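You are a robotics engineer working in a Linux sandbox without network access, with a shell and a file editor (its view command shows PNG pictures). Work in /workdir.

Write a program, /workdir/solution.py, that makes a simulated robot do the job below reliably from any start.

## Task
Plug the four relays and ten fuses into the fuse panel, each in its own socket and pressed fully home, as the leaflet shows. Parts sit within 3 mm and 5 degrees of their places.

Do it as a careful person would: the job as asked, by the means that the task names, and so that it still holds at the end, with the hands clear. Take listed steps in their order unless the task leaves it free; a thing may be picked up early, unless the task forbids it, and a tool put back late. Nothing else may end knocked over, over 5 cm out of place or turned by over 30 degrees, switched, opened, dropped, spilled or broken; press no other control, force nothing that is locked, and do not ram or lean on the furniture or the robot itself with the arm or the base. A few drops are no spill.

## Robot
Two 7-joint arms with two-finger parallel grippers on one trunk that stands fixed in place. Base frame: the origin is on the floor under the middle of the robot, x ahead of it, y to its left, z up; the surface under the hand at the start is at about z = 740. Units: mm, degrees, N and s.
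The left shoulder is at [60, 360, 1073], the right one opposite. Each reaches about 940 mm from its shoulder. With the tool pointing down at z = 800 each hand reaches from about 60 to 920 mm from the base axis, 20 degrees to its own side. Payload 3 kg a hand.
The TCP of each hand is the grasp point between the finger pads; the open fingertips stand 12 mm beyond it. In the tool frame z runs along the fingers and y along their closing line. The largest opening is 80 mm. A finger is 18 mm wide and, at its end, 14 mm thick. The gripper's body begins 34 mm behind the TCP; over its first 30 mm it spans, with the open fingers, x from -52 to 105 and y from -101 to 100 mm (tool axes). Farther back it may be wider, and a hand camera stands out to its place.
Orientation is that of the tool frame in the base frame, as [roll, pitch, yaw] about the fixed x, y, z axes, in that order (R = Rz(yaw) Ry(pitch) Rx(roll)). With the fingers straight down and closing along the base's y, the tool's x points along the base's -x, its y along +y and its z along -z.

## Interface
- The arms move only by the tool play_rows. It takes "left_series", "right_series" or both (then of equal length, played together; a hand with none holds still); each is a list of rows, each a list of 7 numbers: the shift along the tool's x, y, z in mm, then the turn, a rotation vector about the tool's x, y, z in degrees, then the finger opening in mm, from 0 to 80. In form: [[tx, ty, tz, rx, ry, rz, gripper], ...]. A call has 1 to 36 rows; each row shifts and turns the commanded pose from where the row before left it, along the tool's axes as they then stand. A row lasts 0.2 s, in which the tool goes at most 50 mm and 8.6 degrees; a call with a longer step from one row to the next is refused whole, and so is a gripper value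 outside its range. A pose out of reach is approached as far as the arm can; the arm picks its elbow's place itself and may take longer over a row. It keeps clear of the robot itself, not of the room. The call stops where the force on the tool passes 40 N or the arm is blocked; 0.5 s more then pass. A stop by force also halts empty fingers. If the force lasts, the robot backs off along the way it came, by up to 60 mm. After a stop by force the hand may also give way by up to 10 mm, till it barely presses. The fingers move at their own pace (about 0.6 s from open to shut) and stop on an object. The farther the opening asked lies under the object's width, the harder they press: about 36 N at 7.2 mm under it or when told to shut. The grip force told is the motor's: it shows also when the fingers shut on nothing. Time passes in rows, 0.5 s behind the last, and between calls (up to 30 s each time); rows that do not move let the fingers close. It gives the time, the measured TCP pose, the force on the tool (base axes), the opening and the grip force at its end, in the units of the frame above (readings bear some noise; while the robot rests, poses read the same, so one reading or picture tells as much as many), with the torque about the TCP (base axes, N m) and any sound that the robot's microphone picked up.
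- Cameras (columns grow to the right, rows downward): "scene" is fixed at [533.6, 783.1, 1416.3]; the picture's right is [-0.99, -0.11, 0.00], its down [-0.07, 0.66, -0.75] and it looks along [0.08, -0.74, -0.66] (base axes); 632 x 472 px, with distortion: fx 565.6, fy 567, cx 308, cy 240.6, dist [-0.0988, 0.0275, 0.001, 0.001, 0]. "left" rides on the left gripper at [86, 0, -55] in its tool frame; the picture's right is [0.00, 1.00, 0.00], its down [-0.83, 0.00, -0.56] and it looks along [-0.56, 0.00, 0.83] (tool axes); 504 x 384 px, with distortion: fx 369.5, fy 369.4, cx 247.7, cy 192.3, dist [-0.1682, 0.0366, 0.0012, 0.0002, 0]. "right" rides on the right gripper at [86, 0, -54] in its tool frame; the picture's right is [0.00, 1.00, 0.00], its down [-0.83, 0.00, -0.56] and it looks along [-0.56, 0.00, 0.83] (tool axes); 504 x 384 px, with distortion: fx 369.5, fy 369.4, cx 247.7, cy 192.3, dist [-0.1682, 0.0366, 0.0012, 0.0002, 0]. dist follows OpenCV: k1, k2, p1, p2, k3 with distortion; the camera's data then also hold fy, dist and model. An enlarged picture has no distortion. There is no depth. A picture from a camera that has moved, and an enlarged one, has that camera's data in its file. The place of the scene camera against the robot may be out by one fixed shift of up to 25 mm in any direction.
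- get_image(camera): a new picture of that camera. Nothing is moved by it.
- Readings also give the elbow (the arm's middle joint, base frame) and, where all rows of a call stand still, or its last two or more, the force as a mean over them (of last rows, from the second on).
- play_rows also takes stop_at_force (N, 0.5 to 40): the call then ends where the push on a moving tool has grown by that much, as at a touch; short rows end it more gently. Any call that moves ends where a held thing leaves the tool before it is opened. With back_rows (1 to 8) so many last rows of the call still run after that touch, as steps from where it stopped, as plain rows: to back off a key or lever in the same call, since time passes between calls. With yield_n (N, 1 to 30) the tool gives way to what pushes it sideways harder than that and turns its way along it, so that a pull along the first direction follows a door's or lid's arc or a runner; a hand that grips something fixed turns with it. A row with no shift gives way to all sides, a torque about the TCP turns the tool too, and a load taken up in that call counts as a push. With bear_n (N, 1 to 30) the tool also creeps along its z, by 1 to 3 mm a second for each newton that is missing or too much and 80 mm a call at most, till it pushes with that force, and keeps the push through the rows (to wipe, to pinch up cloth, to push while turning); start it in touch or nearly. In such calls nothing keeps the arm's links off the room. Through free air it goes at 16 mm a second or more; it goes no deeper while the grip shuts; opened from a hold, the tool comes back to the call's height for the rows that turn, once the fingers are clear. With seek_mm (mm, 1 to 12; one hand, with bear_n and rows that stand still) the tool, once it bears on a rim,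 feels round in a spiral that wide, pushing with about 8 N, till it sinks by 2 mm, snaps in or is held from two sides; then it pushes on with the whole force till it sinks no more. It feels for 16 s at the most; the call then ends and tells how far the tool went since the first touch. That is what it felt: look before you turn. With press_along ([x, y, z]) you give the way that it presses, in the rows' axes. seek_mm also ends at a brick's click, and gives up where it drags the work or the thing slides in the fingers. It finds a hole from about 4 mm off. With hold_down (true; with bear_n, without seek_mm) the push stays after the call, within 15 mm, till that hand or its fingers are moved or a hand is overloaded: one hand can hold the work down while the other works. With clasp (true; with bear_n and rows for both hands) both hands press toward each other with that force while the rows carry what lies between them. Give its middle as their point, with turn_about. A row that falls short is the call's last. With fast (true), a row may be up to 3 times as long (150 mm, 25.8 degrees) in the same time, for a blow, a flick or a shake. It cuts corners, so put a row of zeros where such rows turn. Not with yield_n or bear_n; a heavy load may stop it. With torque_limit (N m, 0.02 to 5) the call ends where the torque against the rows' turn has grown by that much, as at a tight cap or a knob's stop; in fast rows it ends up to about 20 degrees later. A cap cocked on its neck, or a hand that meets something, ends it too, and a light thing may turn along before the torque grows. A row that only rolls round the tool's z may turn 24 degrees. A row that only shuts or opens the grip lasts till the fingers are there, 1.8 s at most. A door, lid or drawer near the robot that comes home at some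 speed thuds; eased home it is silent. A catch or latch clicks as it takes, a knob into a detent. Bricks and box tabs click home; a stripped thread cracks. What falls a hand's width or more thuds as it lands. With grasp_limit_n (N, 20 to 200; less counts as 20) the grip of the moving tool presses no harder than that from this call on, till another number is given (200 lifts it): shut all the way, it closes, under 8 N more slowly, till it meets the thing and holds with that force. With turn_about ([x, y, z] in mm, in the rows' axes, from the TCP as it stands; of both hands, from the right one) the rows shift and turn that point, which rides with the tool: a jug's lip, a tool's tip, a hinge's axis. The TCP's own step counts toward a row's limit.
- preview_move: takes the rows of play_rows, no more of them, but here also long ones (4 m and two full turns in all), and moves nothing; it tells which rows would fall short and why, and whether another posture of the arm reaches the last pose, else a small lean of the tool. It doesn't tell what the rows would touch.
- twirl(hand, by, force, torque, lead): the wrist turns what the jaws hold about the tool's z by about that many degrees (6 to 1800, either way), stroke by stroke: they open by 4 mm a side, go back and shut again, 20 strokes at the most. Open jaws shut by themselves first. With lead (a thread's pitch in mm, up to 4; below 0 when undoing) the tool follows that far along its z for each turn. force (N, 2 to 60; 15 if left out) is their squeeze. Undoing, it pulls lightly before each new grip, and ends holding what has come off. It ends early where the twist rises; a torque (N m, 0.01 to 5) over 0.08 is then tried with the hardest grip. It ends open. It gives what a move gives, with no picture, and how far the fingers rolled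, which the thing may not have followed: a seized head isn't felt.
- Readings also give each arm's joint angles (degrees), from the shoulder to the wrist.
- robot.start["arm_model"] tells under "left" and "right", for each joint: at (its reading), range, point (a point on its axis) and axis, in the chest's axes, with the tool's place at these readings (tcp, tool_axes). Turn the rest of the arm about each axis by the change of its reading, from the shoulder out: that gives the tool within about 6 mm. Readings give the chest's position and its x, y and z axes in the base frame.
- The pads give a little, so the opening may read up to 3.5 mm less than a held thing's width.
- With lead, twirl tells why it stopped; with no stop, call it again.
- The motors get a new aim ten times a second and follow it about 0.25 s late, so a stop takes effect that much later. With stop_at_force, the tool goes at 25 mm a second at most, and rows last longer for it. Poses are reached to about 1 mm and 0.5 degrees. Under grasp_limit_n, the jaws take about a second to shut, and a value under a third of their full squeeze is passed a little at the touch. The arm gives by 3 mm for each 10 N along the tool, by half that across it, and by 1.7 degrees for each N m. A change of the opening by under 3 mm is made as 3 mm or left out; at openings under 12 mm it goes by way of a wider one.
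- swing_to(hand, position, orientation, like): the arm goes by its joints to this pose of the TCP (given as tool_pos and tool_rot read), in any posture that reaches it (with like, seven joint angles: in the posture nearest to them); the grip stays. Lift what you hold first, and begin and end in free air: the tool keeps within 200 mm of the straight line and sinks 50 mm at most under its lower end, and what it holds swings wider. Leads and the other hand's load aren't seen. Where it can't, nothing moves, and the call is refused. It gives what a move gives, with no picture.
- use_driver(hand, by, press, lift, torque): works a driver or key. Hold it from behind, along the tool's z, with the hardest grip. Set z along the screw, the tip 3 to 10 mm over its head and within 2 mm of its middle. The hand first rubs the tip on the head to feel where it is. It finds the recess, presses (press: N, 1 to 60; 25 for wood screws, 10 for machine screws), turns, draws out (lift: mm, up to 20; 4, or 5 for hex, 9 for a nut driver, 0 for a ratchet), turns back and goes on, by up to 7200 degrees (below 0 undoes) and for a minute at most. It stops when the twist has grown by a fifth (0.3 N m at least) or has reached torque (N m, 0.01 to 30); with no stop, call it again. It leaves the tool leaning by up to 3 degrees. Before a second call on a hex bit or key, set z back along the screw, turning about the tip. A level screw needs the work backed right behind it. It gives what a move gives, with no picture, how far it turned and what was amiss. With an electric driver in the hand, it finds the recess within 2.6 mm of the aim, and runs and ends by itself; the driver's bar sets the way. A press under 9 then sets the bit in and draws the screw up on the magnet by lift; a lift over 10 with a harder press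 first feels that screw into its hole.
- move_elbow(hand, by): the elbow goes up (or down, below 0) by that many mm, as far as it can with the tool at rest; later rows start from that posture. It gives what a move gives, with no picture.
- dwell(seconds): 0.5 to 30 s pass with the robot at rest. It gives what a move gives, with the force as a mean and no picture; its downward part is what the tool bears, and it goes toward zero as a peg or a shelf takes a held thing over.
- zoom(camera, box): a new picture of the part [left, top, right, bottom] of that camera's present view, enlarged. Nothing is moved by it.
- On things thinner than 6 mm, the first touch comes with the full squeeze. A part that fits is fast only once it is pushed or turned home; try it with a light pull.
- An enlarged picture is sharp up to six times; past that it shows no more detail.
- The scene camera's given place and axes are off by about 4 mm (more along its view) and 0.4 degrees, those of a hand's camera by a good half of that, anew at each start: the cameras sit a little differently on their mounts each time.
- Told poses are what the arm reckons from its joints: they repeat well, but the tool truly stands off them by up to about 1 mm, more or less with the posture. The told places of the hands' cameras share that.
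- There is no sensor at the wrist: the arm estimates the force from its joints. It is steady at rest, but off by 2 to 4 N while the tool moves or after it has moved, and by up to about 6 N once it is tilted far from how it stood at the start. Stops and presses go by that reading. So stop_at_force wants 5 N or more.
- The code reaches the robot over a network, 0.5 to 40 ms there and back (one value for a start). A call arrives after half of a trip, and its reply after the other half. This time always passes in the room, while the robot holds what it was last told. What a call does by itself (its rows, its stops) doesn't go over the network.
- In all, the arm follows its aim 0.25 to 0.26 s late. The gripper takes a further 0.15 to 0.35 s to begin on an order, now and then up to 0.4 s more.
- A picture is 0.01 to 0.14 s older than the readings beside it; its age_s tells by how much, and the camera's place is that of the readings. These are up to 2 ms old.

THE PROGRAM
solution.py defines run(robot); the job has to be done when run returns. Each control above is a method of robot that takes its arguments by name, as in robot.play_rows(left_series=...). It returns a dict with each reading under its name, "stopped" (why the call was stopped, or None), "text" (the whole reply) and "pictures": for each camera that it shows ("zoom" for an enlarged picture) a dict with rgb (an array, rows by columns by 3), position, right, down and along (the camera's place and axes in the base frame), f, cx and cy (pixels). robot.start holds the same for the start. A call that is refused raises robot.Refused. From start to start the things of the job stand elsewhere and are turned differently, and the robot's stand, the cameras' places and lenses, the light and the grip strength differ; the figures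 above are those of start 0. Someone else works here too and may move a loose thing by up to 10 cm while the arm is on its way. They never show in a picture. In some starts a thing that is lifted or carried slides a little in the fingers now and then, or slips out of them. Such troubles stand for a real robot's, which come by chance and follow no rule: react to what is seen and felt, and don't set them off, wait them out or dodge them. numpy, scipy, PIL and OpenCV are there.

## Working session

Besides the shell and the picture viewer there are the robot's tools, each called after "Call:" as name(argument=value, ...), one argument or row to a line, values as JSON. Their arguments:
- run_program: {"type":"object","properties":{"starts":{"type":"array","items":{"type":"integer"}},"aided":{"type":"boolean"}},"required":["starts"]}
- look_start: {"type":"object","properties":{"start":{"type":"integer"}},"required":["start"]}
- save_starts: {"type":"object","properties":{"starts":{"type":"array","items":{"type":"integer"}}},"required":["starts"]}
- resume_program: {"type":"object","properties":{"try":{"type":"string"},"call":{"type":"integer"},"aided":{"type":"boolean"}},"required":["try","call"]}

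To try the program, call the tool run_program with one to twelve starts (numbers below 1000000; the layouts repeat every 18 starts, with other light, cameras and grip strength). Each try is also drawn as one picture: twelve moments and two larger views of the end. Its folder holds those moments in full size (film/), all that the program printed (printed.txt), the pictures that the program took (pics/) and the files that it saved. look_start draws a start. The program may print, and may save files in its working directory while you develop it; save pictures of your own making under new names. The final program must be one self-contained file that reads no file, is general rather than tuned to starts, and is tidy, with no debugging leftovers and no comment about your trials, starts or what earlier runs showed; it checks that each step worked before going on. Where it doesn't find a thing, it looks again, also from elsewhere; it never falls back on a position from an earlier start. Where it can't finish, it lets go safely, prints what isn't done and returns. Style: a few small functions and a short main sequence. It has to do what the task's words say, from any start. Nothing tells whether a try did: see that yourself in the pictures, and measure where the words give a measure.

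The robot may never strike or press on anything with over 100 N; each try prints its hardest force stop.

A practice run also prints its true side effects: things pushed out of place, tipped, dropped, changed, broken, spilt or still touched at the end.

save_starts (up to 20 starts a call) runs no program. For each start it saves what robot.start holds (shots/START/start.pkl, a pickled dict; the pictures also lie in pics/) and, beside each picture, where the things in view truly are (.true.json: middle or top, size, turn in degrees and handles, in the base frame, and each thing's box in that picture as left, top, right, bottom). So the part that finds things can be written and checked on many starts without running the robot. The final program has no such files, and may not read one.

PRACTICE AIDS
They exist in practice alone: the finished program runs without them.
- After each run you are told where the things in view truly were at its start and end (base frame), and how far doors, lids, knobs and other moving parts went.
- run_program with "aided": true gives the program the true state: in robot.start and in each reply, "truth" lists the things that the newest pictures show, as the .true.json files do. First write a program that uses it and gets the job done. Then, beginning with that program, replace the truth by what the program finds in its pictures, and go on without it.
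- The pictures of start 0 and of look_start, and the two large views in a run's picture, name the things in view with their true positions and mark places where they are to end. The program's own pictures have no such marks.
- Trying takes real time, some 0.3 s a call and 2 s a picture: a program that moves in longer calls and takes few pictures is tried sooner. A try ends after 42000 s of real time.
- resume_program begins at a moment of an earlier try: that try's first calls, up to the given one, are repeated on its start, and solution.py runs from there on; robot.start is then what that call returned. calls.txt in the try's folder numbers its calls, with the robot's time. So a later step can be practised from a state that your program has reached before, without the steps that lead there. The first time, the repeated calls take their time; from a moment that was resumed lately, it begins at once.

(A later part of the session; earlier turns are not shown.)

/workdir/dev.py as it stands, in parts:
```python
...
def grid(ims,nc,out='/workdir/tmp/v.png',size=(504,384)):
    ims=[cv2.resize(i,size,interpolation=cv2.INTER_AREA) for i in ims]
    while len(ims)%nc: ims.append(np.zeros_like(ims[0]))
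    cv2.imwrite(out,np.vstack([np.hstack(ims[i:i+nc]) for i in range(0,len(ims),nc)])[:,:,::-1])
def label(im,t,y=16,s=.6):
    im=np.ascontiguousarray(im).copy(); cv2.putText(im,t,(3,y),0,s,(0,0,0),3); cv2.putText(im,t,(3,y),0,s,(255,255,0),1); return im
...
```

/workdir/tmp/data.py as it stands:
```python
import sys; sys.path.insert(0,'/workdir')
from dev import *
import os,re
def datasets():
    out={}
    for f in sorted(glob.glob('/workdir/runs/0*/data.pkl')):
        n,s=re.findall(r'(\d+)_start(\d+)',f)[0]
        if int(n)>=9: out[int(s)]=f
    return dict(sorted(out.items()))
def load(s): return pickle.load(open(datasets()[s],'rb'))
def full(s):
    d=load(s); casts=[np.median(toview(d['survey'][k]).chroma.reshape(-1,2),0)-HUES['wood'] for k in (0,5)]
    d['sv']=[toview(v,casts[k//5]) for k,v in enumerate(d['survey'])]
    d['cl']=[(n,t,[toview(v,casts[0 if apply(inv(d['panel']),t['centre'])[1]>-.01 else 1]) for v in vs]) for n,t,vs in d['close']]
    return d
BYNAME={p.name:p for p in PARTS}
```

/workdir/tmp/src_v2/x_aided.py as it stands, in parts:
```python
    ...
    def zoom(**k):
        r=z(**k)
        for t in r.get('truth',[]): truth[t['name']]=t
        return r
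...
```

Call:
run_program(
  starts=[7002,7003,7004,7005,7006,7007,7008,7009,7010],
)

```text
start 7002: the program ran to its end; ended at 1247 s after 794 calls; force stops 0; side effects: none; picture: runs/035_start7002/film.png
truly, at the start (base frame, mm): black relay middle [799.0, 147.0, 754.0], turned 16.0 degrees; green relay middle [582.0, 173.0, 754.0], turned -17.0 degrees; grey relay middle [799.0, 264.0, 754.0], turned -69.0 degrees; yellow relay middle [722.0, 368.0, 754.0], turned 51.0 degrees; blue maxi fuse middle [608.0, 19.0, 750.0], turned -173.0 degrees; orange maxi fuse middle [802.0, -407.0, 744.0], turned 120.0 degrees; green maxi fuse middle [769.0, -99.0, 750.0], turned 3.0 degrees; red maxi fuse middle [760.0, -202.0, 744.0], turned -86.0 degrees; yellow blade fuse middle [812.0, -256.0, 743.0], turned -83.0 degrees; red blade fuse middle [488.0, -173.0, 743.0], turned -33.0 degrees; green blade fuse middle [590.0, -202.0, 743.0], turned 147.0 degrees; brown blade fuse middle [823.0, -164.0, 743.0], turned -107.0 degrees; blue blade fuse middle [473.0, -236.0, 743.0], turned -102.0 degrees; purple blade fuse middle [598.0, -167.0, 743.0], turned -118.0 degrees; relay holder middle [685.0, 255.0, 749.0], turned -90.0 degrees; fuse holder middle [685.0, -275.0, 749.0], turned -90.0 degrees
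truly, at the end (base frame, mm): black relay middle [719.0, 78.0, 798.0], turned -90.0 degrees; green relay middle [719.0, 26.0, 798.0], turned -90.0 degrees; grey relay middle [719.0, -26.0, 798.0], turned -90.0 degrees; yellow relay middle [719.0, -78.0, 797.0], turned -90.0 degrees; blue maxi fuse middle [661.0, 92.0, 796.0], turned -90.0 degrees; orange maxi fuse middle [661.0, 66.0, 795.0], turned -90.0 degrees; green maxi fuse middle [661.0, 40.0, 796.0], turned -90.0 degrees; red maxi fuse middle [661.0, 14.0, 795.0], turned -90.0 degrees; yellow blade fuse middle [661.0, -18.0, 793.0], turned -90.0 degrees; red blade fuse middle [661.0, -35.0, 793.0], turned -90.0 degrees; green blade fuse middle [661.0, -51.0, 794.0], turned -90.0 degrees; brown blade fuse middle [661.0, -68.0, 794.0], turned -90.0 degrees; blue blade fuse middle [661.0, -84.0, 793.0], turned -90.0 degrees; purple blade fuse middle [661.0, -101.0, 794.0], turned -90.0 degrees
All relays and fuses are home.

start 7003: the program ran to its end; ended at 1293 s after 817 calls; force stops 0; side effects: none; picture: runs/035_start7003/film.png
truly, at the start (base frame, mm): black relay middle [916.0, 282.0, 754.0], turned -68.0 degrees; green relay middle [519.0, 340.0, 754.0], turned 81.0 degrees; grey relay middle [518.0, 167.0, 754.0], turned 163.0 degrees; yellow relay middle [526.0, 224.0, 754.0], turned -73.0 degrees; blue maxi fuse middle [784.0, -281.0, 744.0], turned -110.0 degrees; orange maxi fuse middle [500.0, 16.0, 744.0], turned -128.0 degrees; green maxi fuse middle [833.0, -404.0, 744.0], turned 12.0 degrees; red maxi fuse middle [626.0, -171.0, 744.0], turned -113.0 degrees; yellow blade fuse middle [670.0, -398.0, 743.0], turned 22.0 degrees; red blade fuse middle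 [786.0, -224.0, 743.0], turned -137.0 degrees; green blade fuse middle [765.0, -163.0, 743.0], turned 129.0 degrees; brown blade fuse middle [537.0, -227.0, 743.0], turned 174.0 degrees; blue blade fuse middle [596.0, -226.0, 743.0], turned -35.0 degrees; purple blade fuse middle [533.0, -136.0, 743.0], turned -83.0 degrees; fuse holder middle [685.0, -275.0, 749.0], turned -90.0 degrees; relay holder middle [685.0, 255.0, 749.0], turned -90.0 degrees
truly, at the end (base frame, mm): black relay middle [719.0, 78.0, 798.0], turned -90.0 degrees; green relay middle [719.0, 25.0, 798.0], turned -90.0 degrees; grey relay middle [719.0, -27.0, 798.0], turned -90.0 degrees; yellow relay middle [719.0, -78.0, 797.0], turned -90.0 degrees; blue maxi fuse middle [661.0, 92.0, 795.0], turned -90.0 degrees; orange maxi fuse middle [661.0, 66.0, 796.0], turned -90.0 degrees; green maxi fuse middle [661.0, 40.0, 795.0], turned -90.0 degrees; red maxi fuse middle [661.0, 14.0, 796.0], turned -90.0 degrees; yellow blade fuse middle [661.0, -18.0, 793.0], turned -90.0 degrees; red blade fuse middle [661.0, -35.0, 793.0], turned -90.0 degrees; green blade fuse middle [661.0, -51.0, 793.0], turned -90.0 degrees; brown blade fuse middle [661.0, -68.0, 793.0], turned -90.0 degrees; blue blade fuse middle [661.0, -84.0, 793.0], turned -90.0 degrees; purple blade fuse middle [661.0, -101.0, 793.0], turned -90.0 degrees
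All relays and fuses are home.

start 7004: the program ran to its end; ended at 1484 s after 918 calls; force stops 0; side effects: none; picture: runs/035_start7004/film.png
truly, at the start (base frame, mm): black relay middle [708.0, 122.0, 754.0], turned -118.0 degrees; green relay middle [542.0, 109.0, 757.0], turned 90.0 degrees; grey relay middle [692.0, 60.0, 754.0], turned 133.0 degrees; yellow relay middle [612.0, 117.0, 754.0], turned 93.0 degrees; blue maxi fuse middle [396.0, -299.0, 744.0], turned 135.0 degrees; orange maxi fuse middle [692.0, -302.0, 744.0], turned -69.0 degrees; green maxi fuse middle [787.0, -266.0, 744.0], turned -54.0 degrees; red maxi fuse middle [725.0, -241.0, 744.0], turned 21.0 degrees; yellow blade fuse middle [467.0, -91.0, 743.0], turned 111.0 degrees; red blade fuse middle [333.0, -358.0, 743.0], turned -107.0 degrees; green blade fuse middle [625.0, -416.0, 743.0], turned 115.0 degrees; brown blade fuse middle [442.0, -178.0, 743.0], turned -115.0 degrees; blue blade fuse middle [729.0, -427.0, 743.0], turned -36.0 degrees; purple blade fuse middle [556.0, -206.0, 743.0], turned 154.0 degrees; leaflet middle [887.0, 32.0, 873.0], turned -103.0 degrees; relay holder middle [585.0, 205.0, 749.0], turned -90.0 degrees
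truly, at the end (base frame, mm): black relay middle [619.0, 28.0, 797.0], turned -90.0 degrees; green relay middle [619.0, -24.0, 798.0], turned -90.0 degrees; grey relay middle [619.0, -76.0, 797.0], turned -90.0 degrees; yellow relay middle [619.0, -128.0, 798.0], turned -90.0 degrees; blue maxi fuse middle [561.0, 42.0, 795.0], turned 90.0 degrees; orange maxi fuse middle [561.0, 16.0, 795.0], turned -90.0 degrees; green maxi fuse middle [561.0, -10.0, 796.0], turned -90.0 degrees; red maxi fuse middle [561.0, -36.0, 795.0], turned -90.0 degrees; yellow blade fuse middle [561.0, -68.0, 794.0], turned 90.0 degrees; red blade fuse middle [561.0, -85.0, 793.0], turned -90.0 degrees; green blade fuse middle [561.0, -101.0, 793.0], turned -90.0 degrees; brown blade fuse middle [561.0, -118.0, 793.0], turned -90.0 degrees; blue blade fuse middle [561.0, -134.0, 793.0], turned -90.0 degrees; purple blade fuse middle [561.0, -151.0, 794.0], turned -90.0 degrees; fuse holder middle [585.0, -325.0, 749.0], turned -90.0 degrees; relay holder middle [585.0, 205.0, 749.0], turned -90.0 degrees
red blade fuse: it is not where it was; trying again
red blade fuse: out of reach; trying again
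red blade fuse: out of reach; trying again
red blade fuse: out of reach; trying again
All relays and fuses are home.

start 7005: the program ran to its end; ended at 1436 s after 888 calls; force stops 0; side effects: none; picture: runs/035_start7005/film.png
truly, at the start (base frame, mm): black relay middle [771.0, -80.0, 759.0], turned 0.0 degrees; green relay middle [548.0, 291.0, 754.0], turned -1.0 degrees; grey relay middle [613.0, 157.0, 758.0], turned 66.0 degrees; yellow relay middle [843.0, 212.0, 754.0], turned -10.0 degrees; blue maxi fuse middle [684.0, -141.0, 750.0], turned -101.0 degrees; orange maxi fuse middle [712.0, -453.0, 744.0], turned -84.0 degrees; green maxi fuse middle [881.0, -364.0, 744.0], turned -100.0 degrees; red maxi fuse middle [510.0, -61.0, 744.0], turned 1.0 degrees; yellow blade fuse middle [609.0, -76.0, 749.0], turned 163.0 degrees; red blade fuse middle [799.0, -326.0, 743.0], turned -165.0 degrees; green blade fuse middle [521.0, -135.0, 743.0], turned 85.0 degrees; brown blade fuse middle [493.0, -180.0, 743.0], turned -84.0 degrees; blue blade fuse middle [538.0, 5.0, 743.0], turned 176.0 degrees; purple blade fuse middle [515.0, -283.0, 743.0], turned 110.0 degrees; relay holder middle [685.0, 255.0, 749.0], turned -90.0 degrees; fuse holder middle [685.0, -275.0, 749.0], turned -90.0 degrees
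truly, at the end (base frame, mm): black relay middle [719.0, 78.0, 797.0], turned -90.0 degrees; green relay middle [719.0, 26.0, 797.0], turned -90.0 degrees; grey relay middle [719.0, -26.0, 797.0], turned -90.0 degrees; yellow relay middle [719.0, -78.0, 798.0], turned -90.0 degrees; blue maxi fuse middle [661.0, 92.0, 796.0], turned -90.0 degrees; orange maxi fuse middle [661.0, 66.0, 796.0], turned -90.0 degrees; green maxi fuse middle [661.0, 40.0, 795.0], turned -90.0 degrees; red maxi fuse middle [661.0, 14.0, 795.0], turned -90.0 degrees; yellow blade fuse middle [661.0, -18.0, 794.0], turned 90.0 degrees; red blade fuse middle [661.0, -35.0, 794.0], turned -90.0 degrees; green blade fuse middle [661.0, -51.0, 793.0], turned -90.0 degrees; brown blade fuse middle [661.0, -68.0, 793.0], turned -90.0 degrees; blue blade fuse middle [661.0, -84.0, 793.0], turned -90.0 degrees; purple blade fuse middle [661.0, -101.0, 794.0], turned -90.0 degrees
red blade fuse: it is not where it was; trying again
All relays and fuses are home.

start 7006: the program ran to its end; ended at 1485 s after 943 calls; force stops 0; side effects: none; picture: runs/035_start7006/film.png
truly, at the start (base frame, mm): black relay middle [630.0, 205.0, 758.0], turned 90.0 degrees; green relay middle [779.0, 105.0, 757.0], turned 0.0 degrees; grey relay middle [774.0, 265.0, 754.0], turned -11.0 degrees; yellow relay middle [895.0, 253.0, 754.0], turned 150.0 degrees; blue maxi fuse middle [486.0, -215.0, 744.0], turned 49.0 degrees; orange maxi fuse middle [520.0, -115.0, 744.0], turned 162.0 degrees; green maxi fuse middle [765.0, -279.0, 744.0], turned -3.0 degrees; red maxi fuse middle [822.0, -166.0, 744.0], turned -73.0 degrees; yellow blade fuse middle [848.0, -324.0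, 743.0], turned -124.0 degrees; red blade fuse middle [510.0, -56.0, 743.0], turned 73.0 degrees; green blade fuse middle [569.0, -57.0, 743.0], turned -129.0 degrees; brown blade fuse middle [803.0, -112.0, 743.0], turned -68.0 degrees; purple blade fuse middle [601.0, 97.0, 747.0], turned 180.0 degrees; fuse holder middle [685.0, -225.0, 749.0], turned -90.0 degrees; relay holder middle [685.0, 305.0, 749.0], turned -90.0 degrees
truly, at the end (base frame, mm): black relay middle [719.0, 128.0, 797.0], turned -90.0 degrees; green relay middle [719.0, 76.0, 798.0], turned -90.0 degrees; grey relay middle [719.0, 23.0, 798.0], turned -90.0 degrees; yellow relay middle [719.0, -28.0, 798.0], turned -90.0 degrees; blue maxi fuse middle [661.0, 142.0, 795.0], turned -90.0 degrees; orange maxi fuse middle [661.0, 116.0, 795.0], turned -90.0 degrees; green maxi fuse middle [661.0, 90.0, 795.0], turned -90.0 degrees; red maxi fuse middle [661.0, 64.0, 795.0], turned -90.0 degrees; yellow blade fuse middle [661.0, 32.0, 793.0], turned -90.0 degrees; red blade fuse middle [661.0, 15.0, 793.0], turned -90.0 degrees; green blade fuse middle [661.0, -1.0, 793.0], turned -90.0 degrees; brown blade fuse middle [661.0, -18.0, 794.0], turned -90.0 degrees; blue blade fuse middle [661.0, -34.0, 794.0], turned -90.0 degrees; purple blade fuse middle [661.0, -51.0, 794.0], turned -90.0 degrees; relay holder middle [685.0, 305.0, 749.0], turned -90.0 degrees
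blue blade fuse: it is not well between the fingers; trying again
purple blade fuse: it is not well between the fingers; trying again
All relays and fuses are home.

start 7007: the program ran to its end; ended at 1316 s after 839 calls; force stops 1, the hardest at 40 N; side effects: none; picture: runs/035_start7007/film.png
truly, at the start (base frame, mm): black relay middle [540.0, 339.0, 754.0], turned -101.0 degrees; green relay middle [453.0, 151.0, 754.0], turned -96.0 degrees; grey relay middle [819.0, 367.0, 754.0], turned -147.0 degrees; yellow relay middle [542.0, 200.0, 754.0], turned 46.0 degrees; blue maxi fuse middle [793.0, 65.0, 744.0], turned -3.0 degrees; orange maxi fuse middle [676.0, -168.0, 744.0], turned 22.0 degrees; green maxi fuse middle [784.0, -88.0, 744.0], turned -2.0 degrees; red maxi fuse middle [878.0, -394.0, 744.0], turned -41.0 degrees; yellow blade fuse middle [745.0, -148.0, 748.0], turned -90.0 degrees; red blade fuse middle [838.0, -286.0, 743.0], turned -19.0 degrees; green blade fuse middle [849.0, -211.0, 743.0], turned -72.0 degrees; brown blade fuse middle [526.0, -27.0, 743.0], turned 82.0 degrees; blue blade fuse middle [670.0, -432.0, 743.0], turned -143.0 degrees; purple blade fuse middle [596.0, -21.0, 746.0], turned -179.0 degrees; fuse holder middle [685.0, -275.0, 749.0], turned -90.0 degrees; relay holder middle [685.0, 255.0, 749.0], turned -90.0 degrees
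truly, at the end (base frame, mm): black relay middle [719.0, 78.0, 797.0], turned -90.0 degrees; green relay middle [719.0, 26.0, 798.0], turned -90.0 degrees; grey relay middle [719.0, -26.0, 798.0], turned -90.0 degrees; yellow relay middle [719.0, -78.0, 798.0], turned -90.0 degrees; blue maxi fuse middle [661.0, 92.0, 796.0], turned 90.0 degrees; orange maxi fuse middle [661.0, 66.0, 795.0], turned -90.0 degrees; green maxi fuse middle [661.0, 40.0, 795.0], turned -90.0 degrees; red maxi fuse middle [661.0, 14.0, 796.0], turned -90.0 degrees; yellow blade fuse middle [661.0, -18.0, 793.0], turned -90.0 degrees; red blade fuse middle [661.0, -35.0, 794.0], turned -90.0 degrees; green blade fuse middle [661.0, -51.0, 794.0], turned -90.0 degrees; brown blade fuse middle [661.0, -68.0, 794.0], turned -90.0 degrees; blue blade fuse middle [661.0, -84.0, 793.0], turned -90.0 degrees; purple blade fuse middle [661.0, -101.0, 793.0], turned -90.0 degrees
All relays and fuses are home.

start 7008: the program ran to its end; ended at 1405 s after 883 calls; force stops 0; side effects: none; picture: runs/035_start7008/film.png
truly, at the start (base frame, mm): black relay middle [484.0, 230.0, 754.0], turned 21.0 degrees; green relay middle [537.0, -123.0, 755.0], turned -179.0 degrees; grey relay middle [758.0, 242.0, 754.0], turned 128.0 degrees; yellow relay middle [539.0, -51.0, 757.0], turned 180.0 degrees; blue maxi fuse middle [812.0, -275.0, 744.0], turned 139.0 degrees; orange maxi fuse middle [638.0, -426.0, 744.0], turned 52.0 degrees; green maxi fuse middle [490.0, -178.0, 744.0], turned -167.0 degrees; red maxi fuse middle [485.0, -304.0, 744.0], turned 157.0 degrees; yellow blade fuse middle [412.0, -354.0, 743.0], turned 90.0 degrees; red blade fuse middle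 [759.0, -245.0, 743.0], turned -41.0 degrees; green blade fuse middle [399.0, -113.0, 743.0], turned -102.0 degrees; brown blade fuse middle [559.0, -329.0, 743.0], turned -73.0 degrees; blue blade fuse middle [530.0, -228.0, 743.0], turned -107.0 degrees; purple blade fuse middle [762.0, -342.0, 743.0], turned 63.0 degrees; fuse holder middle [635.0, -325.0, 749.0], turned -90.0 degrees; relay holder middle [635.0, 205.0, 749.0], turned -90.0 degrees
truly, at the end (base frame, mm): black relay middle [669.0, 28.0, 798.0], turned -90.0 degrees; green relay middle [669.0, -24.0, 797.0], turned -90.0 degrees; grey relay middle [669.0, -76.0, 797.0], turned -91.0 degrees; yellow relay middle [669.0, -128.0, 797.0], turned -90.0 degrees; blue maxi fuse middle [611.0, 42.0, 795.0], turned -90.0 degrees; orange maxi fuse middle [611.0, 16.0, 795.0], turned 90.0 degrees; green maxi fuse middle [611.0, -10.0, 796.0], turned -90.0 degrees; red maxi fuse middle [611.0, -36.0, 795.0], turned -90.0 degrees; yellow blade fuse middle [611.0, -68.0, 793.0], turned -90.0 degrees; red blade fuse middle [611.0, -85.0, 793.0], turned -90.0 degrees; green blade fuse middle [611.0, -101.0, 794.0], turned -90.0 degrees; brown blade fuse middle [611.0, -118.0, 793.0], turned -90.0 degrees; blue blade fuse middle [611.0, -134.0, 793.0], turned -90.0 degrees; purple blade fuse middle [611.0, -151.0, 793.0], turned -90.0 degrees; fuse holder middle [635.0, -325.0, 749.0], turned -90.0 degrees
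blue blade fuse: it is not well between the fingers; trying again
All relays and fuses are home.

start 7009: the program ran to its end; ended at 1376 s after 891 calls; force stops 0; side effects: none; picture: runs/035_start7009/film.png
truly, at the start (base frame, mm): black relay middle [498.0, 14.0, 759.0], turned -179.0 degrees; green relay middle [441.0, 167.0, 754.0], turned 36.0 degrees; grey relay middle [734.0, 122.0, 754.0], turned -144.0 degrees; yellow relay middle [717.0, 304.0, 754.0], turned 78.0 degrees; blue maxi fuse middle [740.0, -243.0, 744.0], turned 88.0 degrees; orange maxi fuse middle [705.0, -185.0, 744.0], turned -17.0 degrees; green maxi fuse middle [717.0, -329.0, 744.0], turned 153.0 degrees; red maxi fuse middle [490.0, -320.0, 744.0], turned 16.0 degrees; yellow blade fuse middle [692.0, -86.0, 749.0], turned -125.0 degrees; red blade fuse middle [472.0, -146.0, 743.0], turned 101.0 degrees; green blade fuse middle [678.0, -54.0, 743.0], turned -155.0 degrees; brown blade fuse middle [467.0, -209.0, 743.0], turned -9.0 degrees; blue blade fuse middle [729.0, 67.0, 743.0], turned -170.0 degrees; purple blade fuse middle [433.0, 42.0, 743.0], turned -136.0 degrees; relay holder middle [585.0, 255.0, 749.0], turned -90.0 degrees; fuse holder middle [570.0, -306.0, 749.0], turned -87.0 degrees
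truly, at the end (base frame, mm): black relay middle [619.0, 78.0, 797.0], turned -90.0 degrees; green relay middle [619.0, 26.0, 798.0], turned -90.0 degrees; grey relay middle [619.0, -26.0, 797.0], turned -90.0 degrees; yellow relay middle [619.0, -78.0, 797.0], turned -90.0 degrees; blue maxi fuse middle [561.0, 92.0, 795.0], turned -90.0 degrees; orange maxi fuse middle [561.0, 66.0, 795.0], turned -90.0 degrees; green maxi fuse middle [561.0, 40.0, 796.0], turned -90.0 degrees; red maxi fuse middle [561.0, 14.0, 795.0], turned -90.0 degrees; yellow blade fuse middle [561.0, -18.0, 793.0], turned -90.0 degrees; red blade fuse middle [561.0, -35.0, 794.0], turned -90.0 degrees; green blade fuse middle [561.0, -51.0, 793.0], turned -90.0 degrees; brown blade fuse middle [561.0, -68.0, 794.0], turned -90.0 degrees; blue blade fuse middle [561.0, -84.0, 793.0], turned -90.0 degrees; purple blade fuse middle [561.0, -101.0, 793.0], turned -90.0 degrees; fuse holder middle [570.0, -306.0, 749.0], turned -87.0 degrees; relay holder middle [585.0, 255.0, 749.0], turned -90.0 degrees
All relays and fuses are home.

start 7010: the program ran to its end; ended at 1256 s after 798 calls; force stops 0; side effects: none; picture: runs/035_start7010/film.png
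truly, at the start (base frame, mm): black relay middle [580.0, 471.0, 754.0], turned 147.0 degrees; green relay middle [390.0, 239.0, 754.0], turned 24.0 degrees; grey relay middle [719.0, 278.0, 754.0], turned 79.0 degrees; yellow relay middle [690.0, 479.0, 754.0], turned -63.0 degrees; blue maxi fuse middle [706.0, -67.0, 744.0], turned 175.0 degrees; orange maxi fuse middle [743.0, -167.0, 744.0], turned -8.0 degrees; green maxi fuse middle [648.0, -290.0, 744.0], turned -157.0 degrees; red maxi fuse middle [452.0, -293.0, 744.0], turned 101.0 degrees; yellow blade fuse middle [666.0, -147.0, 743.0], turned 166.0 degrees; red blade fuse middle [392.0, -83.0, 743.0], turned -104.0 degrees; green blade fuse middle [459.0, -220.0, 743.0], turned -84.0 degrees; brown blade fuse middle [459.0, -49.0, 743.0], turned 66.0 degrees; blue blade fuse middle [577.0, -291.0, 743.0], turned 66.0 degrees; purple blade fuse middle [417.0, 50.0, 743.0], turned -146.0 degrees; fuse holder middle [585.0, -175.0, 749.0], turned -90.0 degrees; relay holder middle [585.0, 355.0, 749.0], turned -90.0 degrees
truly, at the end (base frame, mm): black relay middle [619.0, 177.0, 798.0], turned -90.0 degrees; green relay middle [619.0, 125.0, 798.0], turned -90.0 degrees; grey relay middle [619.0, 74.0, 798.0], turned -90.0 degrees; yellow relay middle [619.0, 22.0, 797.0], turned -90.0 degrees; blue maxi fuse middle [561.0, 192.0, 795.0], turned -90.0 degrees; orange maxi fuse middle [561.0, 166.0, 796.0], turned -90.0 degrees; green maxi fuse middle [561.0, 140.0, 795.0], turned -90.0 degrees; red maxi fuse middle [561.0, 114.0, 796.0], turned -90.0 degrees; yellow blade fuse middle [561.0, 82.0, 793.0], turned -90.0 degrees; red blade fuse middle [561.0, 65.0, 793.0], turned -90.0 degrees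; green blade fuse middle [561.0, 49.0, 794.0], turned -90.0 degrees; brown blade fuse middle [561.0, 32.0, 794.0], turned -90.0 degrees; blue blade fuse middle [561.0, 16.0, 793.0], turned -90.0 degrees; purple blade fuse middle [561.0, -1.0, 794.0], turned -90.0 degrees; relay holder middle [585.0, 355.0, 749.0], turned -90.0 degrees
All relays and fuses are home.
```

```bash
cd /workdir; cmp solution.py tmp/final_v3.py && echo same; ls runs/035_start7004 | head; cat runs/035_start7004/printed.txt; grep -n -i -E "40 N|passed|blocked" runs/035_start7007/calls.txt | cut -c1-300 | head; awk 'NR>=620 && NR<=790' runs/035_start7004/calls.txt | cut -c1-170 | grep -v play_rows | head -90
```

```text
same
calls.txt
film
film.png
pics
printed.txt
solution.py
red blade fuse: it is not where it was; trying again
red blade fuse: out of reach; trying again
red blade fuse: out of reach; trying again
red blade fuse: out of reach; trying again
All relays and fuses are home.
620 1043.6 s zoom
622 1058.7 s swing_to
623 1058.8 s zoom
624 1064.1 s swing_to
625 1064.1 s zoom
628 1079.9 s swing_to
629 1079.9 s zoom
630 1085.2 s swing_to
631 1085.2 s zoom
632 1093.3 s swing_to
633 1096.2 s swing_to
634 1098.2 s swing_to
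636 1099.7 s zoom
642 1108.3 s swing_to
643 1111.7 s swing_to
648 1121.2 s swing_to
649 1125.2 s swing_to
651 1126.3 s zoom
656 1135.1 s swing_to
657 1137.6 s swing_to
658 1140.0 s swing_to
659 1141.0 s swing_to
662 1144.4 s zoom
691 1176.2 s swing_to
693 1177.6 s zoom
698 1186.0 s swing_to
699 1189.9 s swing_to
704 1198.1 s swing_to
705 1202.0 s swing_to
707 1203.3 s zoom
712 1212.9 s swing_to
713 1215.3 s swing_to
714 1217.8 s swing_to
715 1218.9 s swing_to
718 1222.1 s zoom
747 1252.7 s swing_to
749 1253.8 s zoom
754 1262.7 s swing_to
755 1266.0 s swing_to
760 1274.1 s swing_to
761 1278.2 s swing_to
763 1279.4 s zoom
768 1291.0 s swing_to
769 1292.0 s swing_to
772 1295.4 s zoom
```

```bash
cd /workdir && cat src/g_plan.py
```

```text
# ---------------------------------------------------------------- planning a part's way

# hold: the part's pose in the tool frame; play: the room on each side between the open fingers and the part.
Grasps = namedtuple("Grasps", "tools holds widths plays kinds costs")
Plan = namedtuple("Plan", "arm tool hold width play goal")
TIP_GAP = 0.7
TILTS = np.arange(-50, 90, 10)
SLIDES_AND_TILTS = np.array([shift(x) @ turn(y=t) @ shift(z=-3) for x in np.arange(-15, 16, 1.5) for t in TILTS])


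def sinking(tools):
    """The direction across the closing line that points down most."""
    return unit(tools[..., :3, 1] * tools[..., 2:3, 1] - UP)


def tip_level(tools, opening):
    """The height of the fingertips' lowest corner."""
    return tools[..., 2, 3] + 12 * tools[..., 2, 2] - np.abs(tools[..., 2, :2]) @ [9, opening / 2 + 14.5]


def covered(tools, points, margin):
    """For each tool pose, the share of the points that lie between the pads, by a margin."""
    local = (points - tools[:, None, :3, 3]) @ tools[:, :3, :3]
    return np.clip(9.5 - margin - np.abs(local[..., ::2] - [0, 3]), 0, 1).prod(2).mean(1)


def pad_grasps(shape, pose, axis, sign, askew):
    """Tool poses that close about along one axis of a part: with the width, their tilts and how well the pads hold."""
    size = np.array([shape.width, shape.thickness, shape.height])
    width = size[axis] + shape.pin * (axis == 2)
    level = shift(*apply(pose, shape.middle - UP * (width - size[axis]) / 2))
    level[:3, 1] = turn(z=askew)[:3, :3] @ pose[:3, axis] * sign
    level[:3, 2] = sinking(level)
    level[:3, 0] = np.cross(level[:3, 1], level[:3, 2])
    tools = level @ SLIDES_AND_TILTS
    short = np.maximum(lowest(shape, pose) + TIP_GAP - tip_level(tools, width + 6), 0) / -level[2, 2]
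    tools = np.vstack([moved(tools, -level[:3, 2] * (short[:, None] + rise)) for rise in (0, 1.5, 3, 6)])
    face = [np.linspace(0.5 - long / 2, long / 2 - 0.5, 9) if k != axis else [0] for k, long in enumerate(size)]
    area = covered(tools, apply(pose, shape.middle + list(itertools.product(*face))), 0) * size.prod() / size[axis]
    firm = area / min(0.7 * shape.height * shape.thickness, 220)
    if axis == 2:
        tips = [b.pose[:3, 3] + b.half * [t, t, -1] for b in shape.pins for t in np.linspace(-1, 1, 5)]
        firm = np.minimum(firm, 1.3 * covered(tools, apply(pose, tips), 1))
    return tools, width, np.resize(TILTS, len(tools)), firm


def finger_room(tools, widths, plays, boxes):
    """How far the fingers, shut or open by their play, stay from the boxes just before they are at each pose."""
    least = np.full(len(tools), 2.6)
    for side, out, back in itertools.product((-1, 1), (widths / 2, widths / 2 + plays), (2, 12)):
        finger = moved(tools, tools[:, :3, 1] * side * np.reshape(out, (-1, 1)) - sinking(tools) * back)
        least = np.minimum(least, room(finger, FINGER * [1, side, 1, 1], boxes))
    return least


def grasps(shape, pose, boxes, askews, shunned=()):
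    """A part's grasps that keep the hand off the boxes, the best first. An askew part turns as the fingers shut."""
    found = []
    for axis, sign, askew in itertools.product(np.flatnonzero(np.abs(pose[2, :3]) < 0.6), (1, -1), askews):
        tools, width, tilts, firm = pad_grasps(shape, pose, axis, sign, askew)
        holds = inv(tools) @ turned(pose, shape.middle, askew * UP)
        left = firm > 0.35
        for tool in shunned:
            left &= norm((tools - tool)[:, :3] * [1, 1, 1, 0.02], axis=(1, 2)) > 0.4
        left[left] = room(tools[left], HAND, near(boxes, pose[:3, 3], 200)) > 2
        weak = 3 * np.maximum(1 - firm, 0) - 0.1 * firm + (0, shape is not RELAY, 1.5)[axis] + abs(askew) / 10
        kinds = 1000 * (2 * axis + (sign > 0)) + tilts
        for slack in (4.5, 2.5):
            numbers, play = np.flatnonzero(left), slack + 9 * np.sin(np.radians(abs(askew)))
            free = finger_room(tools[left], width, play, near(boxes, pose[:3, 3], 90))
            found += [(tools[k], holds[k], width, play, kinds[k], weak[k] + 1.5 * (2.6 - f) + (slack < 4))
                      for k, f in zip(numbers, free) if f > 0.9]
            left[left] = free < 2.6
    return Grasps(*map(np.array, zip(*sorted(found, key=lambda grasp: grasp[-1])))) if found else None


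def stages(shape, panel, boxes):
    """Poses along the panel's front edge, head outward, where a level hand can take the part again; with costs."""
    found = []
    for y in np.arange(-98, 99, 14):
        pose = panel @ shift(PANEL_EDGE + 5 + shape.height, y, shape.thickness / 2) @ turn(y=-90)
        level = panel @ hand_pose((PANEL_EDGE + 5, y, max(12, shape.thickness / 2)), 180, 80)
        corners = apply(pose, list(itertools.product((0, 9), np.linspace(-1, 1, 9) * shape.width / 2, (0, -shape.pin))))
        if gap(corners + 2 * UP, boxes).min() > 1.9:
            cramped = room(np.array([level, moved(level, [-50, 0, 15])]), HAND, boxes).min() < 5
            found += [(pose @ turn(z=roll), 4 * cramped + abs(y + 56) / 100 + 4 * (shape is RELAY and roll != 90))
                      for roll in ((0, 90, 180, 270) if shape is RELAY else (90, 270))]
    return found


def open_spot(panel, boxes):
    """The point of the table in front of the panel that is farthest from everything."""
    points = apply(panel, level_grid(np.array([-190, 0, -PANEL_HEIGHT]), 120, 10)[8:-8].reshape(-1, 3))
    free = gap(points, [b for b in boxes if b.half.max() < 200])
    return points[np.minimum(free, 90 - norm(points - points.mean(0), axis=1) / 20).argmax()]


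def firsts(kinds, wanted):
    """The numbers of the first wanted item of each kind."""
    return np.flatnonzero(wanted)[np.unique(kinds[wanted], return_index=True)[1]]


def pairings(options, goals, boxes, suits):
    """For each kind of grasp, the best grasp and goal that fit together: (cost, the grasp's number, goal)."""
    pairs = {}
    for goal, cost in goals:
        ends = goal @ inv(options.holds)
        numbers = firsts(options.kinds, suits(ends))
        numbers = numbers[room(ends[numbers], HAND, near(boxes, goal[:3, 3], 200)) > 2.5]
        free = finger_room(ends[numbers], options.widths[numbers], 2.5, near(boxes, goal[:3, 3], 90))
        for k in numbers[free > 1]:
            slant = np.arccos(np.clip(-np.array([options.tools[k, 2, 2], ends[k, 2, 2]]), -1, 1))
            pair = cost + options.costs[k] + 0.5 * slant[0] + 2 * slant[1] + goal[2, 2] * max(ends[k, 1, 0], 0), k, goal
            key = options.kinds[k], ends[k, 0, 0] + ends[k, 1, 0] > 0
            pairs[key] = min(pairs.get(key, pair), pair, key=lambda p: p[0])
    return sorted(pairs.values(), key=lambda p: p[0])


def reachable(arms, options, pairs, boxes):
    """The cheapest of the pairs that an arm can carry out; the first arm is liked best."""
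    for first in range(0, len(pairs), 24):
        costs, numbers, goals = map(np.array, zip(*pairs[first:first + 24]))
        used, back = np.unique(numbers, return_inverse=True)
        tools = np.vstack([goals @ inv(options.holds[numbers]), options.tools[used]])
        strains = np.array([arm.postures(tools, boxes)[1] for arm in arms])
        totals = costs + strains[:, :len(costs)] + strains[:, len(costs):][:, back] + [[0], [0.7]]
        if np.isfinite(totals).any():
            arm, best = np.unravel_index(totals.argmin(), totals.shape)
            k = numbers[best]
            return Plan(arms[arm], options.tools[k], options.holds[k], options.widths[k], options.plays[k], goals[best])


def plan_way(arms, part, pose, panel, boxes, shunned):
    """How to take a part to its socket, its pins in sight; or else to the panel's edge; or else into the open."""
    options = grasps(part.shape, pose, boxes, (0,), shunned)
    if options is None or options.costs[0] > 2.5:
        options = grasps(part.shape, pose, boxes, (0, -10, 10, -20, 20), shunned)
    if options is None:
        return None
    top, spot = panel[2, 3], open_spot(panel, boxes)
    sockets = [(panel @ part.socket @ turn(z=angle), 0) for angle in part.shape.turns]
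    rests = lying(part.shape)[:-1] + lying(part.shape, 30)[:-2] + lying(part.shape, -30)[:-2]
    rests = [(shift(*spot) @ turn(z=yaw) @ rest, 8 * rest[2, 2] ** 2 + 4 * abs(rest[2, 0]))
             for rest in rests for yaw in range(0, 360, 60)]
    for goals, suits in (
            (sockets, lambda ends: (ends[:, 2, 2] < -0.9) & (ends[:, 2, 0] < 0.1) & (tip_level(ends, 30) > top + 2)),
            (stages(part.shape, panel, boxes), lambda ends: (ends[:, 2, 2] < -0.08) & (tip_level(ends, 30) > top)),
            (rests, lambda ends: (ends[:, 2, 2] < -0.3) & (tip_level(ends, 30) > spot[2] - 1))):
        plan = reachable(arms, options, pairings(options, goals, boxes, suits), boxes)
        if plan:
            return plan


def pressers(arm, top, opening, boxes):
    """The poses that the arm can reach with one fingertip on a point, and how little each is liked."""
    leans = [np.eye(4)] + [turn(*turn(z=way)[:3, 0] * by) for way in range(0, 360, 45) for by in (6, 12, 20, 35)]
    tools, dislike = [], []
    for lean, yaw, side in itertools.product(leans, range(0, 360, 15), (-1, 1)):
        tool = shift(*top) @ lean @ hand_pose((0, 0, 0), yaw, 0)
        low = np.clip(-15 * tool[2, :2], -1, 1) * [8, 6]
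        for spot in [low] if low.any() else itertools.product((0, -6, 6), (0, -7, 4)):
            tools.append(tool @ shift(-spot[0], -spot[1] - side * (opening / 2 + 7), -12))
            dislike.append(3 * norm(tool[2, :2]) + norm(spot) / 15)
    tools = np.array(tools)
    stretch = norm(tools[:, :3, 3] - 220 * tools[:, :3, 2] - arm.chain.points[1], axis=1)
    blocked = room(tools, np.vstack([HAND, finger_balls(opening)]), near(boxes, top, 200)) < 1.5
    dislike = np.where(blocked, np.inf, dislike + np.maximum(stretch - 780, 0) / 8)
    best = np.argsort(dislike)[:120]
    dislike = dislike[best] + arm.postures(tools[best], boxes)[1] / 2
    return tools[best][np.isfinite(dislike)], dislike[np.isfinite(dislike)]


def drag_ways(arm, shape, pose, boxes, shunned):
    """The level ways along which a part might be drawn, with their costs, the cheapest first."""
    middle, points = apply(pose, shape.middle), apply(pose, shape.edges[:, :3])
    standing = [b for b in boxes if b.pose[2, 3] + np.abs(b.pose[2, :3]) @ b.half > points[:, 2].min() + 2]
    ways = np.array([turn(z=angle)[:3, 0] * far for angle in range(0, 360, 15) for far in (40, 80)])
    scrape = gap(points[::5] + np.linspace(0.1, 1, 10)[:, None, None, None] * ways[:, None], standing).min((0, 2))
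    costs = (np.maximum(min(gap(points[::5], standing).min(), 2) - scrape, 0)
             - np.minimum(gap(middle + ways, standing), 60) / 20
             + np.maximum(norm(middle + ways - arm.chain.points[1], axis=1) - 800, 0) / 10
             + sum(3.0 * (norm((middle + ways - tool[:3, 3])[:, :2], axis=1) < 25) for tool in shunned))
    return sorted(zip(costs, ways), key=lambda pair: pair[0])


def plan_drag(arms, shape, pose, boxes, shunned):
    """How to draw a part into the open with a fingertip on it: the arm, its opening, its pose, and the way."""
    middle, top = apply(pose, shape.middle), apply(pose, shape.edges[:, :3])[:, 2].max()
    arm, nearby = min(arms, key=lambda arm: norm(middle - arm.chain.points[1])), near(boxes, middle, 250)
    drags = []
    for opening in (0, 80):
        tools, dislike = pressers(arm, np.r_[middle[:2], top], opening, boxes)
        balls, found = np.vstack([HAND, finger_balls(opening)]), 0
        for cost, way in drag_ways(arm, shape, pose, nearby, shunned):
            free = np.min([room(moved(tools, way * t), balls, nearby) for t in np.linspace(0, 1, 5)], 0)
            totals = dislike + np.where(free > 1, 3 / np.maximum(free, 1), np.inf) + opening / 80
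            if np.isfinite(totals).any():
                after, found = grasps(shape, moved(pose, way), boxes, (0,)), found + 1
                total = cost + totals.min() + min(after.costs[0] if after else 4, 4)
                drags.append((total, opening, tools[totals.argmin()], way))
            if found == 4:
                break
    if not drags:
        raise Lost("no hand gets at it")
    return arm, *min(drags, key=lambda option: option[0])[1:]
```

```bash
cd /workdir && awk 'NR>=585 && NR<=640' runs/035_start7004/calls.txt | cut -c1-150; ls runs/035_start7004/pics | wc -l; python - <<'E'
import json,glob,numpy as np
for f in sorted(glob.glob('/workdir/runs/035_start7004/pics/*.json')):
    n=int(f.split('/')[-1][:3])
    if 600<=n<=640:
        d=json.load(open(f)); p=np.array(d['position']); a=np.array(d['along']); print(n,p.round(),(p+a*(745-p[2])/a[2]).round(),round(d['f']))
E
grep -v -E "s (play_rows|swing_to|zoom)$" runs/035_start7007/calls.txt | cut -c1-200 | sort -k5 | head -5
```

```text
585 956.3 s play_rows
586 957.0 s play_rows
587 957.8 s play_rows
588 958.5 s play_rows
589 959.2 s play_rows
590 960.0 s play_rows
591 960.7 s play_rows
592 961.4 s play_rows
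593 964.5 s play_rows
594 968.1 s swing_to
595 969.2 s play_rows
596 969.3 s zoom
597 970.6 s play_rows
598 972.8 s swing_to
599 974.7 s swing_to
600 977.1 s swing_to
601 977.1 s zoom
602 982.9 s swing_to
603 982.9 s zoom
604 991.2 s swing_to
605 991.2 s zoom
606 996.5 s swing_to
607 996.6 s zoom
608 1004.7 s swing_to
609 1004.7 s zoom
610 1010.1 s swing_to
611 1010.1 s zoom
612 1019.7 s play_rows
613 1025.0 s swing_to
614 1025.0 s zoom
615 1030.4 s swing_to
616 1030.4 s zoom
617 1038.2 s swing_to
618 1038.2 s zoom
619 1043.6 s swing_to
620 1043.6 s zoom
621 1053.4 s play_rows
622 1058.7 s swing_to
623 1058.8 s zoom
624 1064.1 s swing_to
625 1064.1 s zoom
626 1073.5 s play_rows
627 1074.7 s play_rows
628 1079.9 s swing_to
629 1079.9 s zoom
630 1085.2 s swing_to
631 1085.2 s zoom
632 1093.3 s swing_to
633 1096.2 s swing_to
634 1098.2 s swing_to
635 1099.7 s play_rows
636 1099.7 s zoom
637 1102.6 s play_rows
638 1104.0 s play_rows
639 1104.7 s play_rows
640 1105.8 s play_rows
248
601 [ 443. -107.  916.] [ 618. -107.  745.] 922
612 [561.  29. 852.] [562. -76. 745.] 710
```

```bash
cd /workdir && export OMP_NUM_THREADS=1 OPENBLAS_NUM_THREADS=1 && ls runs/035_start7004/pics | tail -70 | grep png | tr '\n' ' '; cat > tmp/t56.py <<'E'
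import sys; sys.path.insert(0,'/workdir')
from dev import *
import json
from PIL import Image
run,a,b=sys.argv[1],int(sys.argv[2]),int(sys.argv[3])
calls=[int(l.split()[0]) for l in open(f'/workdir/runs/{run}/calls.txt') if l.strip().endswith('zoom')]
F=sorted(glob.glob(f'/workdir/runs/{run}/pics/*zoom.json'),key=lambda f:int(f.split('/')[-1].split('_')[0])); print(len(calls),len(F))
ims=[]
for c,f in zip(calls,F):
    if a<=c<=b:
        d=json.load(open(f)); p=np.array(d['position']); al=np.array(d['along']); print(c,f.split('/')[-1],p.round(),(p+al*(745-p[2])/al[2]).round(),round(d['f']))
        ims.append(label(np.array(Image.open(f[:-4]+'png').convert('RGB')),str(c)))
grid(ims,6,size=(300,228))
E
python tmp/t56.py 035_start7004 596 660
```

```text
580_zoom.png 584_zoom.png 601_zoom.png 612_zoom.png 645_zoom.png 650_zoom.png 652_zoom.png 654_zoom.png 657_zoom.png 659_zoom.png 661_zoom.png 664_zoom.png 666_zoom.png 668_zoom.png 670_zoom.png 674_zoom.png 676_zoom.png 680_zoom.png 682_zoom.png 687_zoom.png 703_zoom.png 714_zoom.png 746_zoom.png 760_zoom.png 771_zoom.png 803_zoom.png 817_zoom.png 826_zoom.png 858_zoom.png 872_zoom.png 883_zoom.png 914_zoom.png 929_zoom.png 942_zoom.png 973_zoom.png 121 121
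596 645_zoom.json [ 358. -274.  864.] [ 335. -352.  745.] 894
601 650_zoom.json [ 320. -352.  929.] [ 333. -353.  745.] 787
603 652_zoom.json [ 452. -357.  886.] [ 332. -358.  745.] 787
605 654_zoom.json [ 308. -352. 1072.] [ 334. -352.  745.] 320
607 657_zoom.json [ 518. -466.  994.] [ 334. -359.  745.] 320
609 659_zoom.json [ 312. -417.  929.] [ 326. -417.  745.] 787
611 661_zoom.json [ 428. -481.  886.] [ 325. -421.  745.] 787
614 664_zoom.json [ 310. -418.  930.] [ 324. -418.  745.] 787
616 666_zoom.json [ 425. -482.  886.] [ 321. -422.  745.] 786
618 668_zoom.json [ 297. -423. 1075.] [ 322. -424.  745.] 320
620 670_zoom.json [ 506. -536.  998.] [ 321. -430.  745.] 320
623 674_zoom.json [ 310. -417.  929.] [ 323. -418.  745.] 787
625 676_zoom.json [ 425. -482.  887.] [ 321. -422.  745.] 792
629 680_zoom.json [ 310. -418.  929.] [ 324. -418.  745.] 787
631 682_zoom.json [ 425. -482.  886.] [ 321. -422.  745.] 782
636 687_zoom.json [ 364. -311.  832.] [ 323. -424.  745.] 881
651 703_zoom.json [ 442. -108.  914.] [ 616. -108.  745.] 978
```

View /workdir/tmp/v.png

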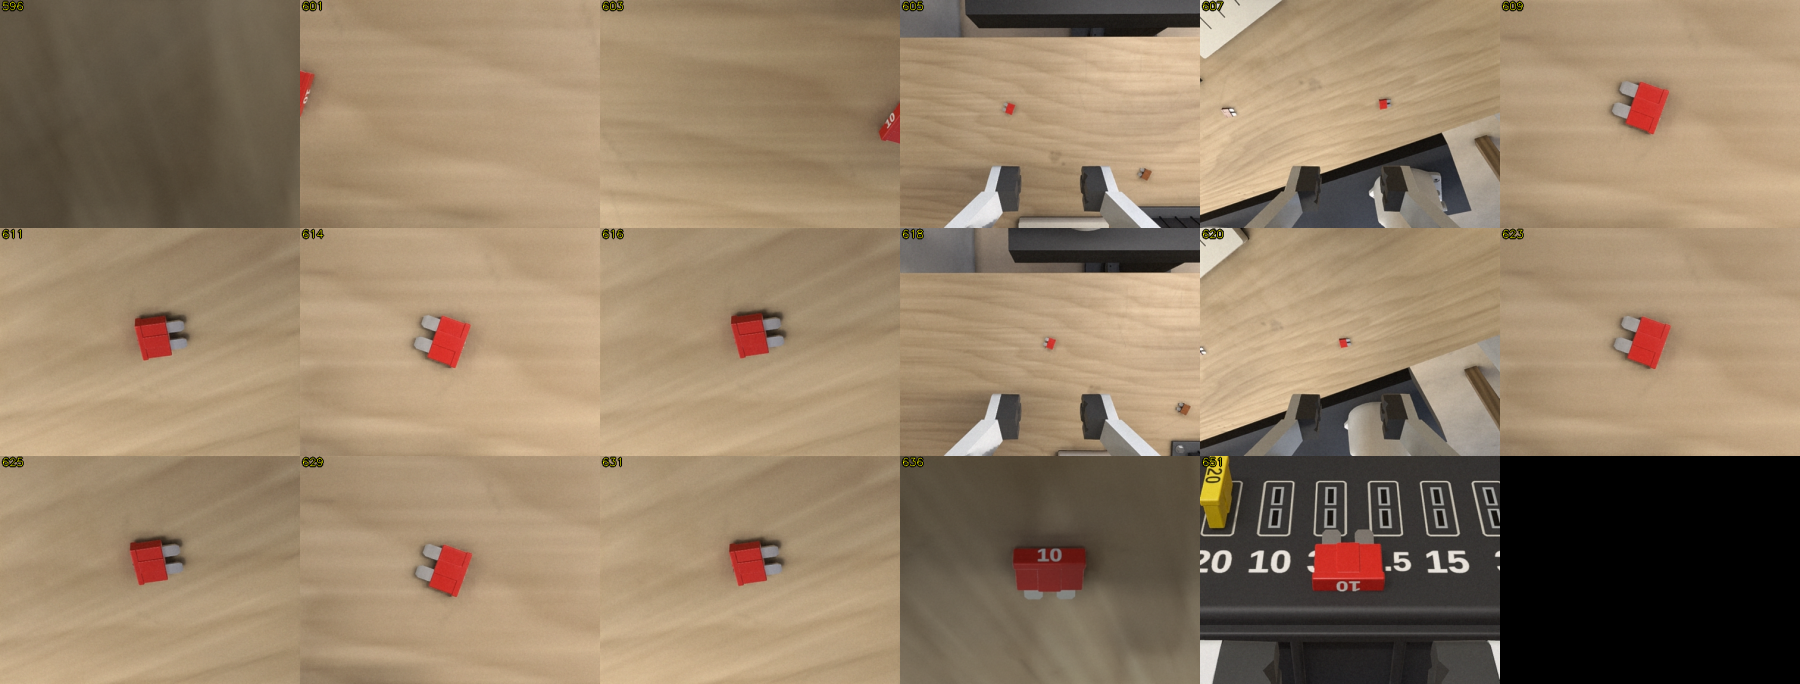

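```bash
cd /workdir && cat tmp/t11.py tmp/t34.py
```

```text
import sys; sys.path.insert(0,'/workdir/tmp')
from data import *
from multiprocessing import Pool
R=pickle.load(open('/workdir/tmp/poses.pkl','rb')); T=pickle.load(open('/workdir/tmp/truths.pkl','rb'))
def fixed(s):
    panel,tr=T[s]; b=placed(panel,HOUSING+PLATE+TABLE+WALLS+CABLE)
    t=tr['leaflet']; b+=placed(shift(*t['centre'])@turn(z=t['yaw']+90)@shift(-96.5,0,-133),LEAFLET)
    for n,h in zip(('fuse holder','relay holder'),HOLDERS): t=tr[n]; b+=placed(shift(*t['centre'])@turn(z=t['yaw']+90)@shift(z=-9),[h])
    return b
def scene(s):
    class Rb: start=pickle.load(open(f'/workdir/shots/{s}/start.pkl','rb'))
    arms=[Arm(Rb,'right'),Arm(Rb,'left')]; panel=T[s][0]; fx=fixed(s)
    P={n:settled(BYNAME[n].shape,p,fx) for ss,n,p in R if ss==s}
    return arms,panel,fx,P
def play(arms,part,pose,panel,fx,boxes):
    t0=time.time(); txt=f'{part.name} {apply(inv(panel),apply(pose,part.shape.middle)).round()} up{pose[2,:3].round(1)}'; n=0; odd=False; sh=[]; ok=False
    bench=Bench.__new__(Bench); bench.panel,bench.fixed=panel,fx
    try:
        for n in range(7):
            pl=plan_way(arms,part,pose,panel,boxes,sh)
            if pl is None:
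                a,op,tool,way=plan_drag(arms,part.shape,pose,boxes,sh); sh.append(tool); pose=moved(pose,way); txt+=f' | drag {a.hand[0]}{op} {way[:2].round()} lean {np.degrees(np.arccos(-tool[2,2])):.0f}'; odd=True
                ax=np.abs(pose[2,:3]).argmax(); pose=turned(pose,part.shape.middle,np.degrees(np.cross(pose[:3,ax]*np.sign(pose[2,ax]),UP)))
                pose=shift(z=bench.ground(apply(pose,part.shape.middle))[2]-lowest(part.shape,pose))@pose
                continue
            if pl.arm is not arms[0]: arms.reverse()
            e=pl.goal@inv(pl.hold)
            txt+=f' | {pl.arm.hand[0]} w{pl.width:.0f} p{pl.play:.1f} lean {np.degrees(np.arccos(-pl.tool[2,2])):.0f}>{np.degrees(np.arccos(-e[2,2])):.0f}'
            odd|=abs(pl.width-part.shape.width)>.1 or pl.play!=4.5
            pose=pl.goal
            if pl.goal[2,2]>.9: odd|=e[1,0]>-.9; ok=True; break
            txt+=f' y{apply(inv(panel),pl.goal[:3,3])[1]:.0f}' if pl.goal[2,3]>panel[2,3] else ' open'
        odd|=n!=1
    except Trouble as e: txt+=' '+str(e); odd=True
    return odd,ok,txt+f' t {time.time()-t0:.1f}'
def job(s):
    arms,panel,fx,P=scene(s); out=[]
    for part in PARTS:
        if part.name not in P: out.append(f'{s} {part.name} missing'); continue
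        boxes=fx+sum((placed(p,BYNAME[n].shape.boxes) for n,p in P.items() if n!=part.name),[])
        odd,ok,txt=play(arms,part,P[part.name],panel,fx,boxes)
        if odd: out.append(f'{s} '+'FAIL '*(not ok)+txt)
        P[part.name]=panel@part.socket
    return out
if __name__=='__main__':
    for o in Pool(2).imap(job,[int(a) for a in sys.argv[1:]] or range(18)): print('\n'.join(o),flush=True)
from t11 import *
def one(a):
    s,name=a; arms,panel,fx,P=scene(s); part=BYNAME[name]
    for p in PARTS[:PARTS.index(part)]: P[p.name]=panel@p.socket
    boxes=fx+sum((placed(p,BYNAME[n].shape.boxes) for n,p in P.items() if n!=part.name),[])
    return s,*play(arms,part,P[name],panel,fx,boxes)[1:]
if __name__=='__main__':
  for o in Pool(2).imap(one,[(11,'green maxi fuse'),(11,'green blade fuse'),(10,'blue blade fuse'),(11,'blue blade fuse'),(4,'blue blade fuse'),(10,'green maxi fuse'),(1,'black relay'),(7,'yellow blade fuse')]): print(*o,flush=True)
```

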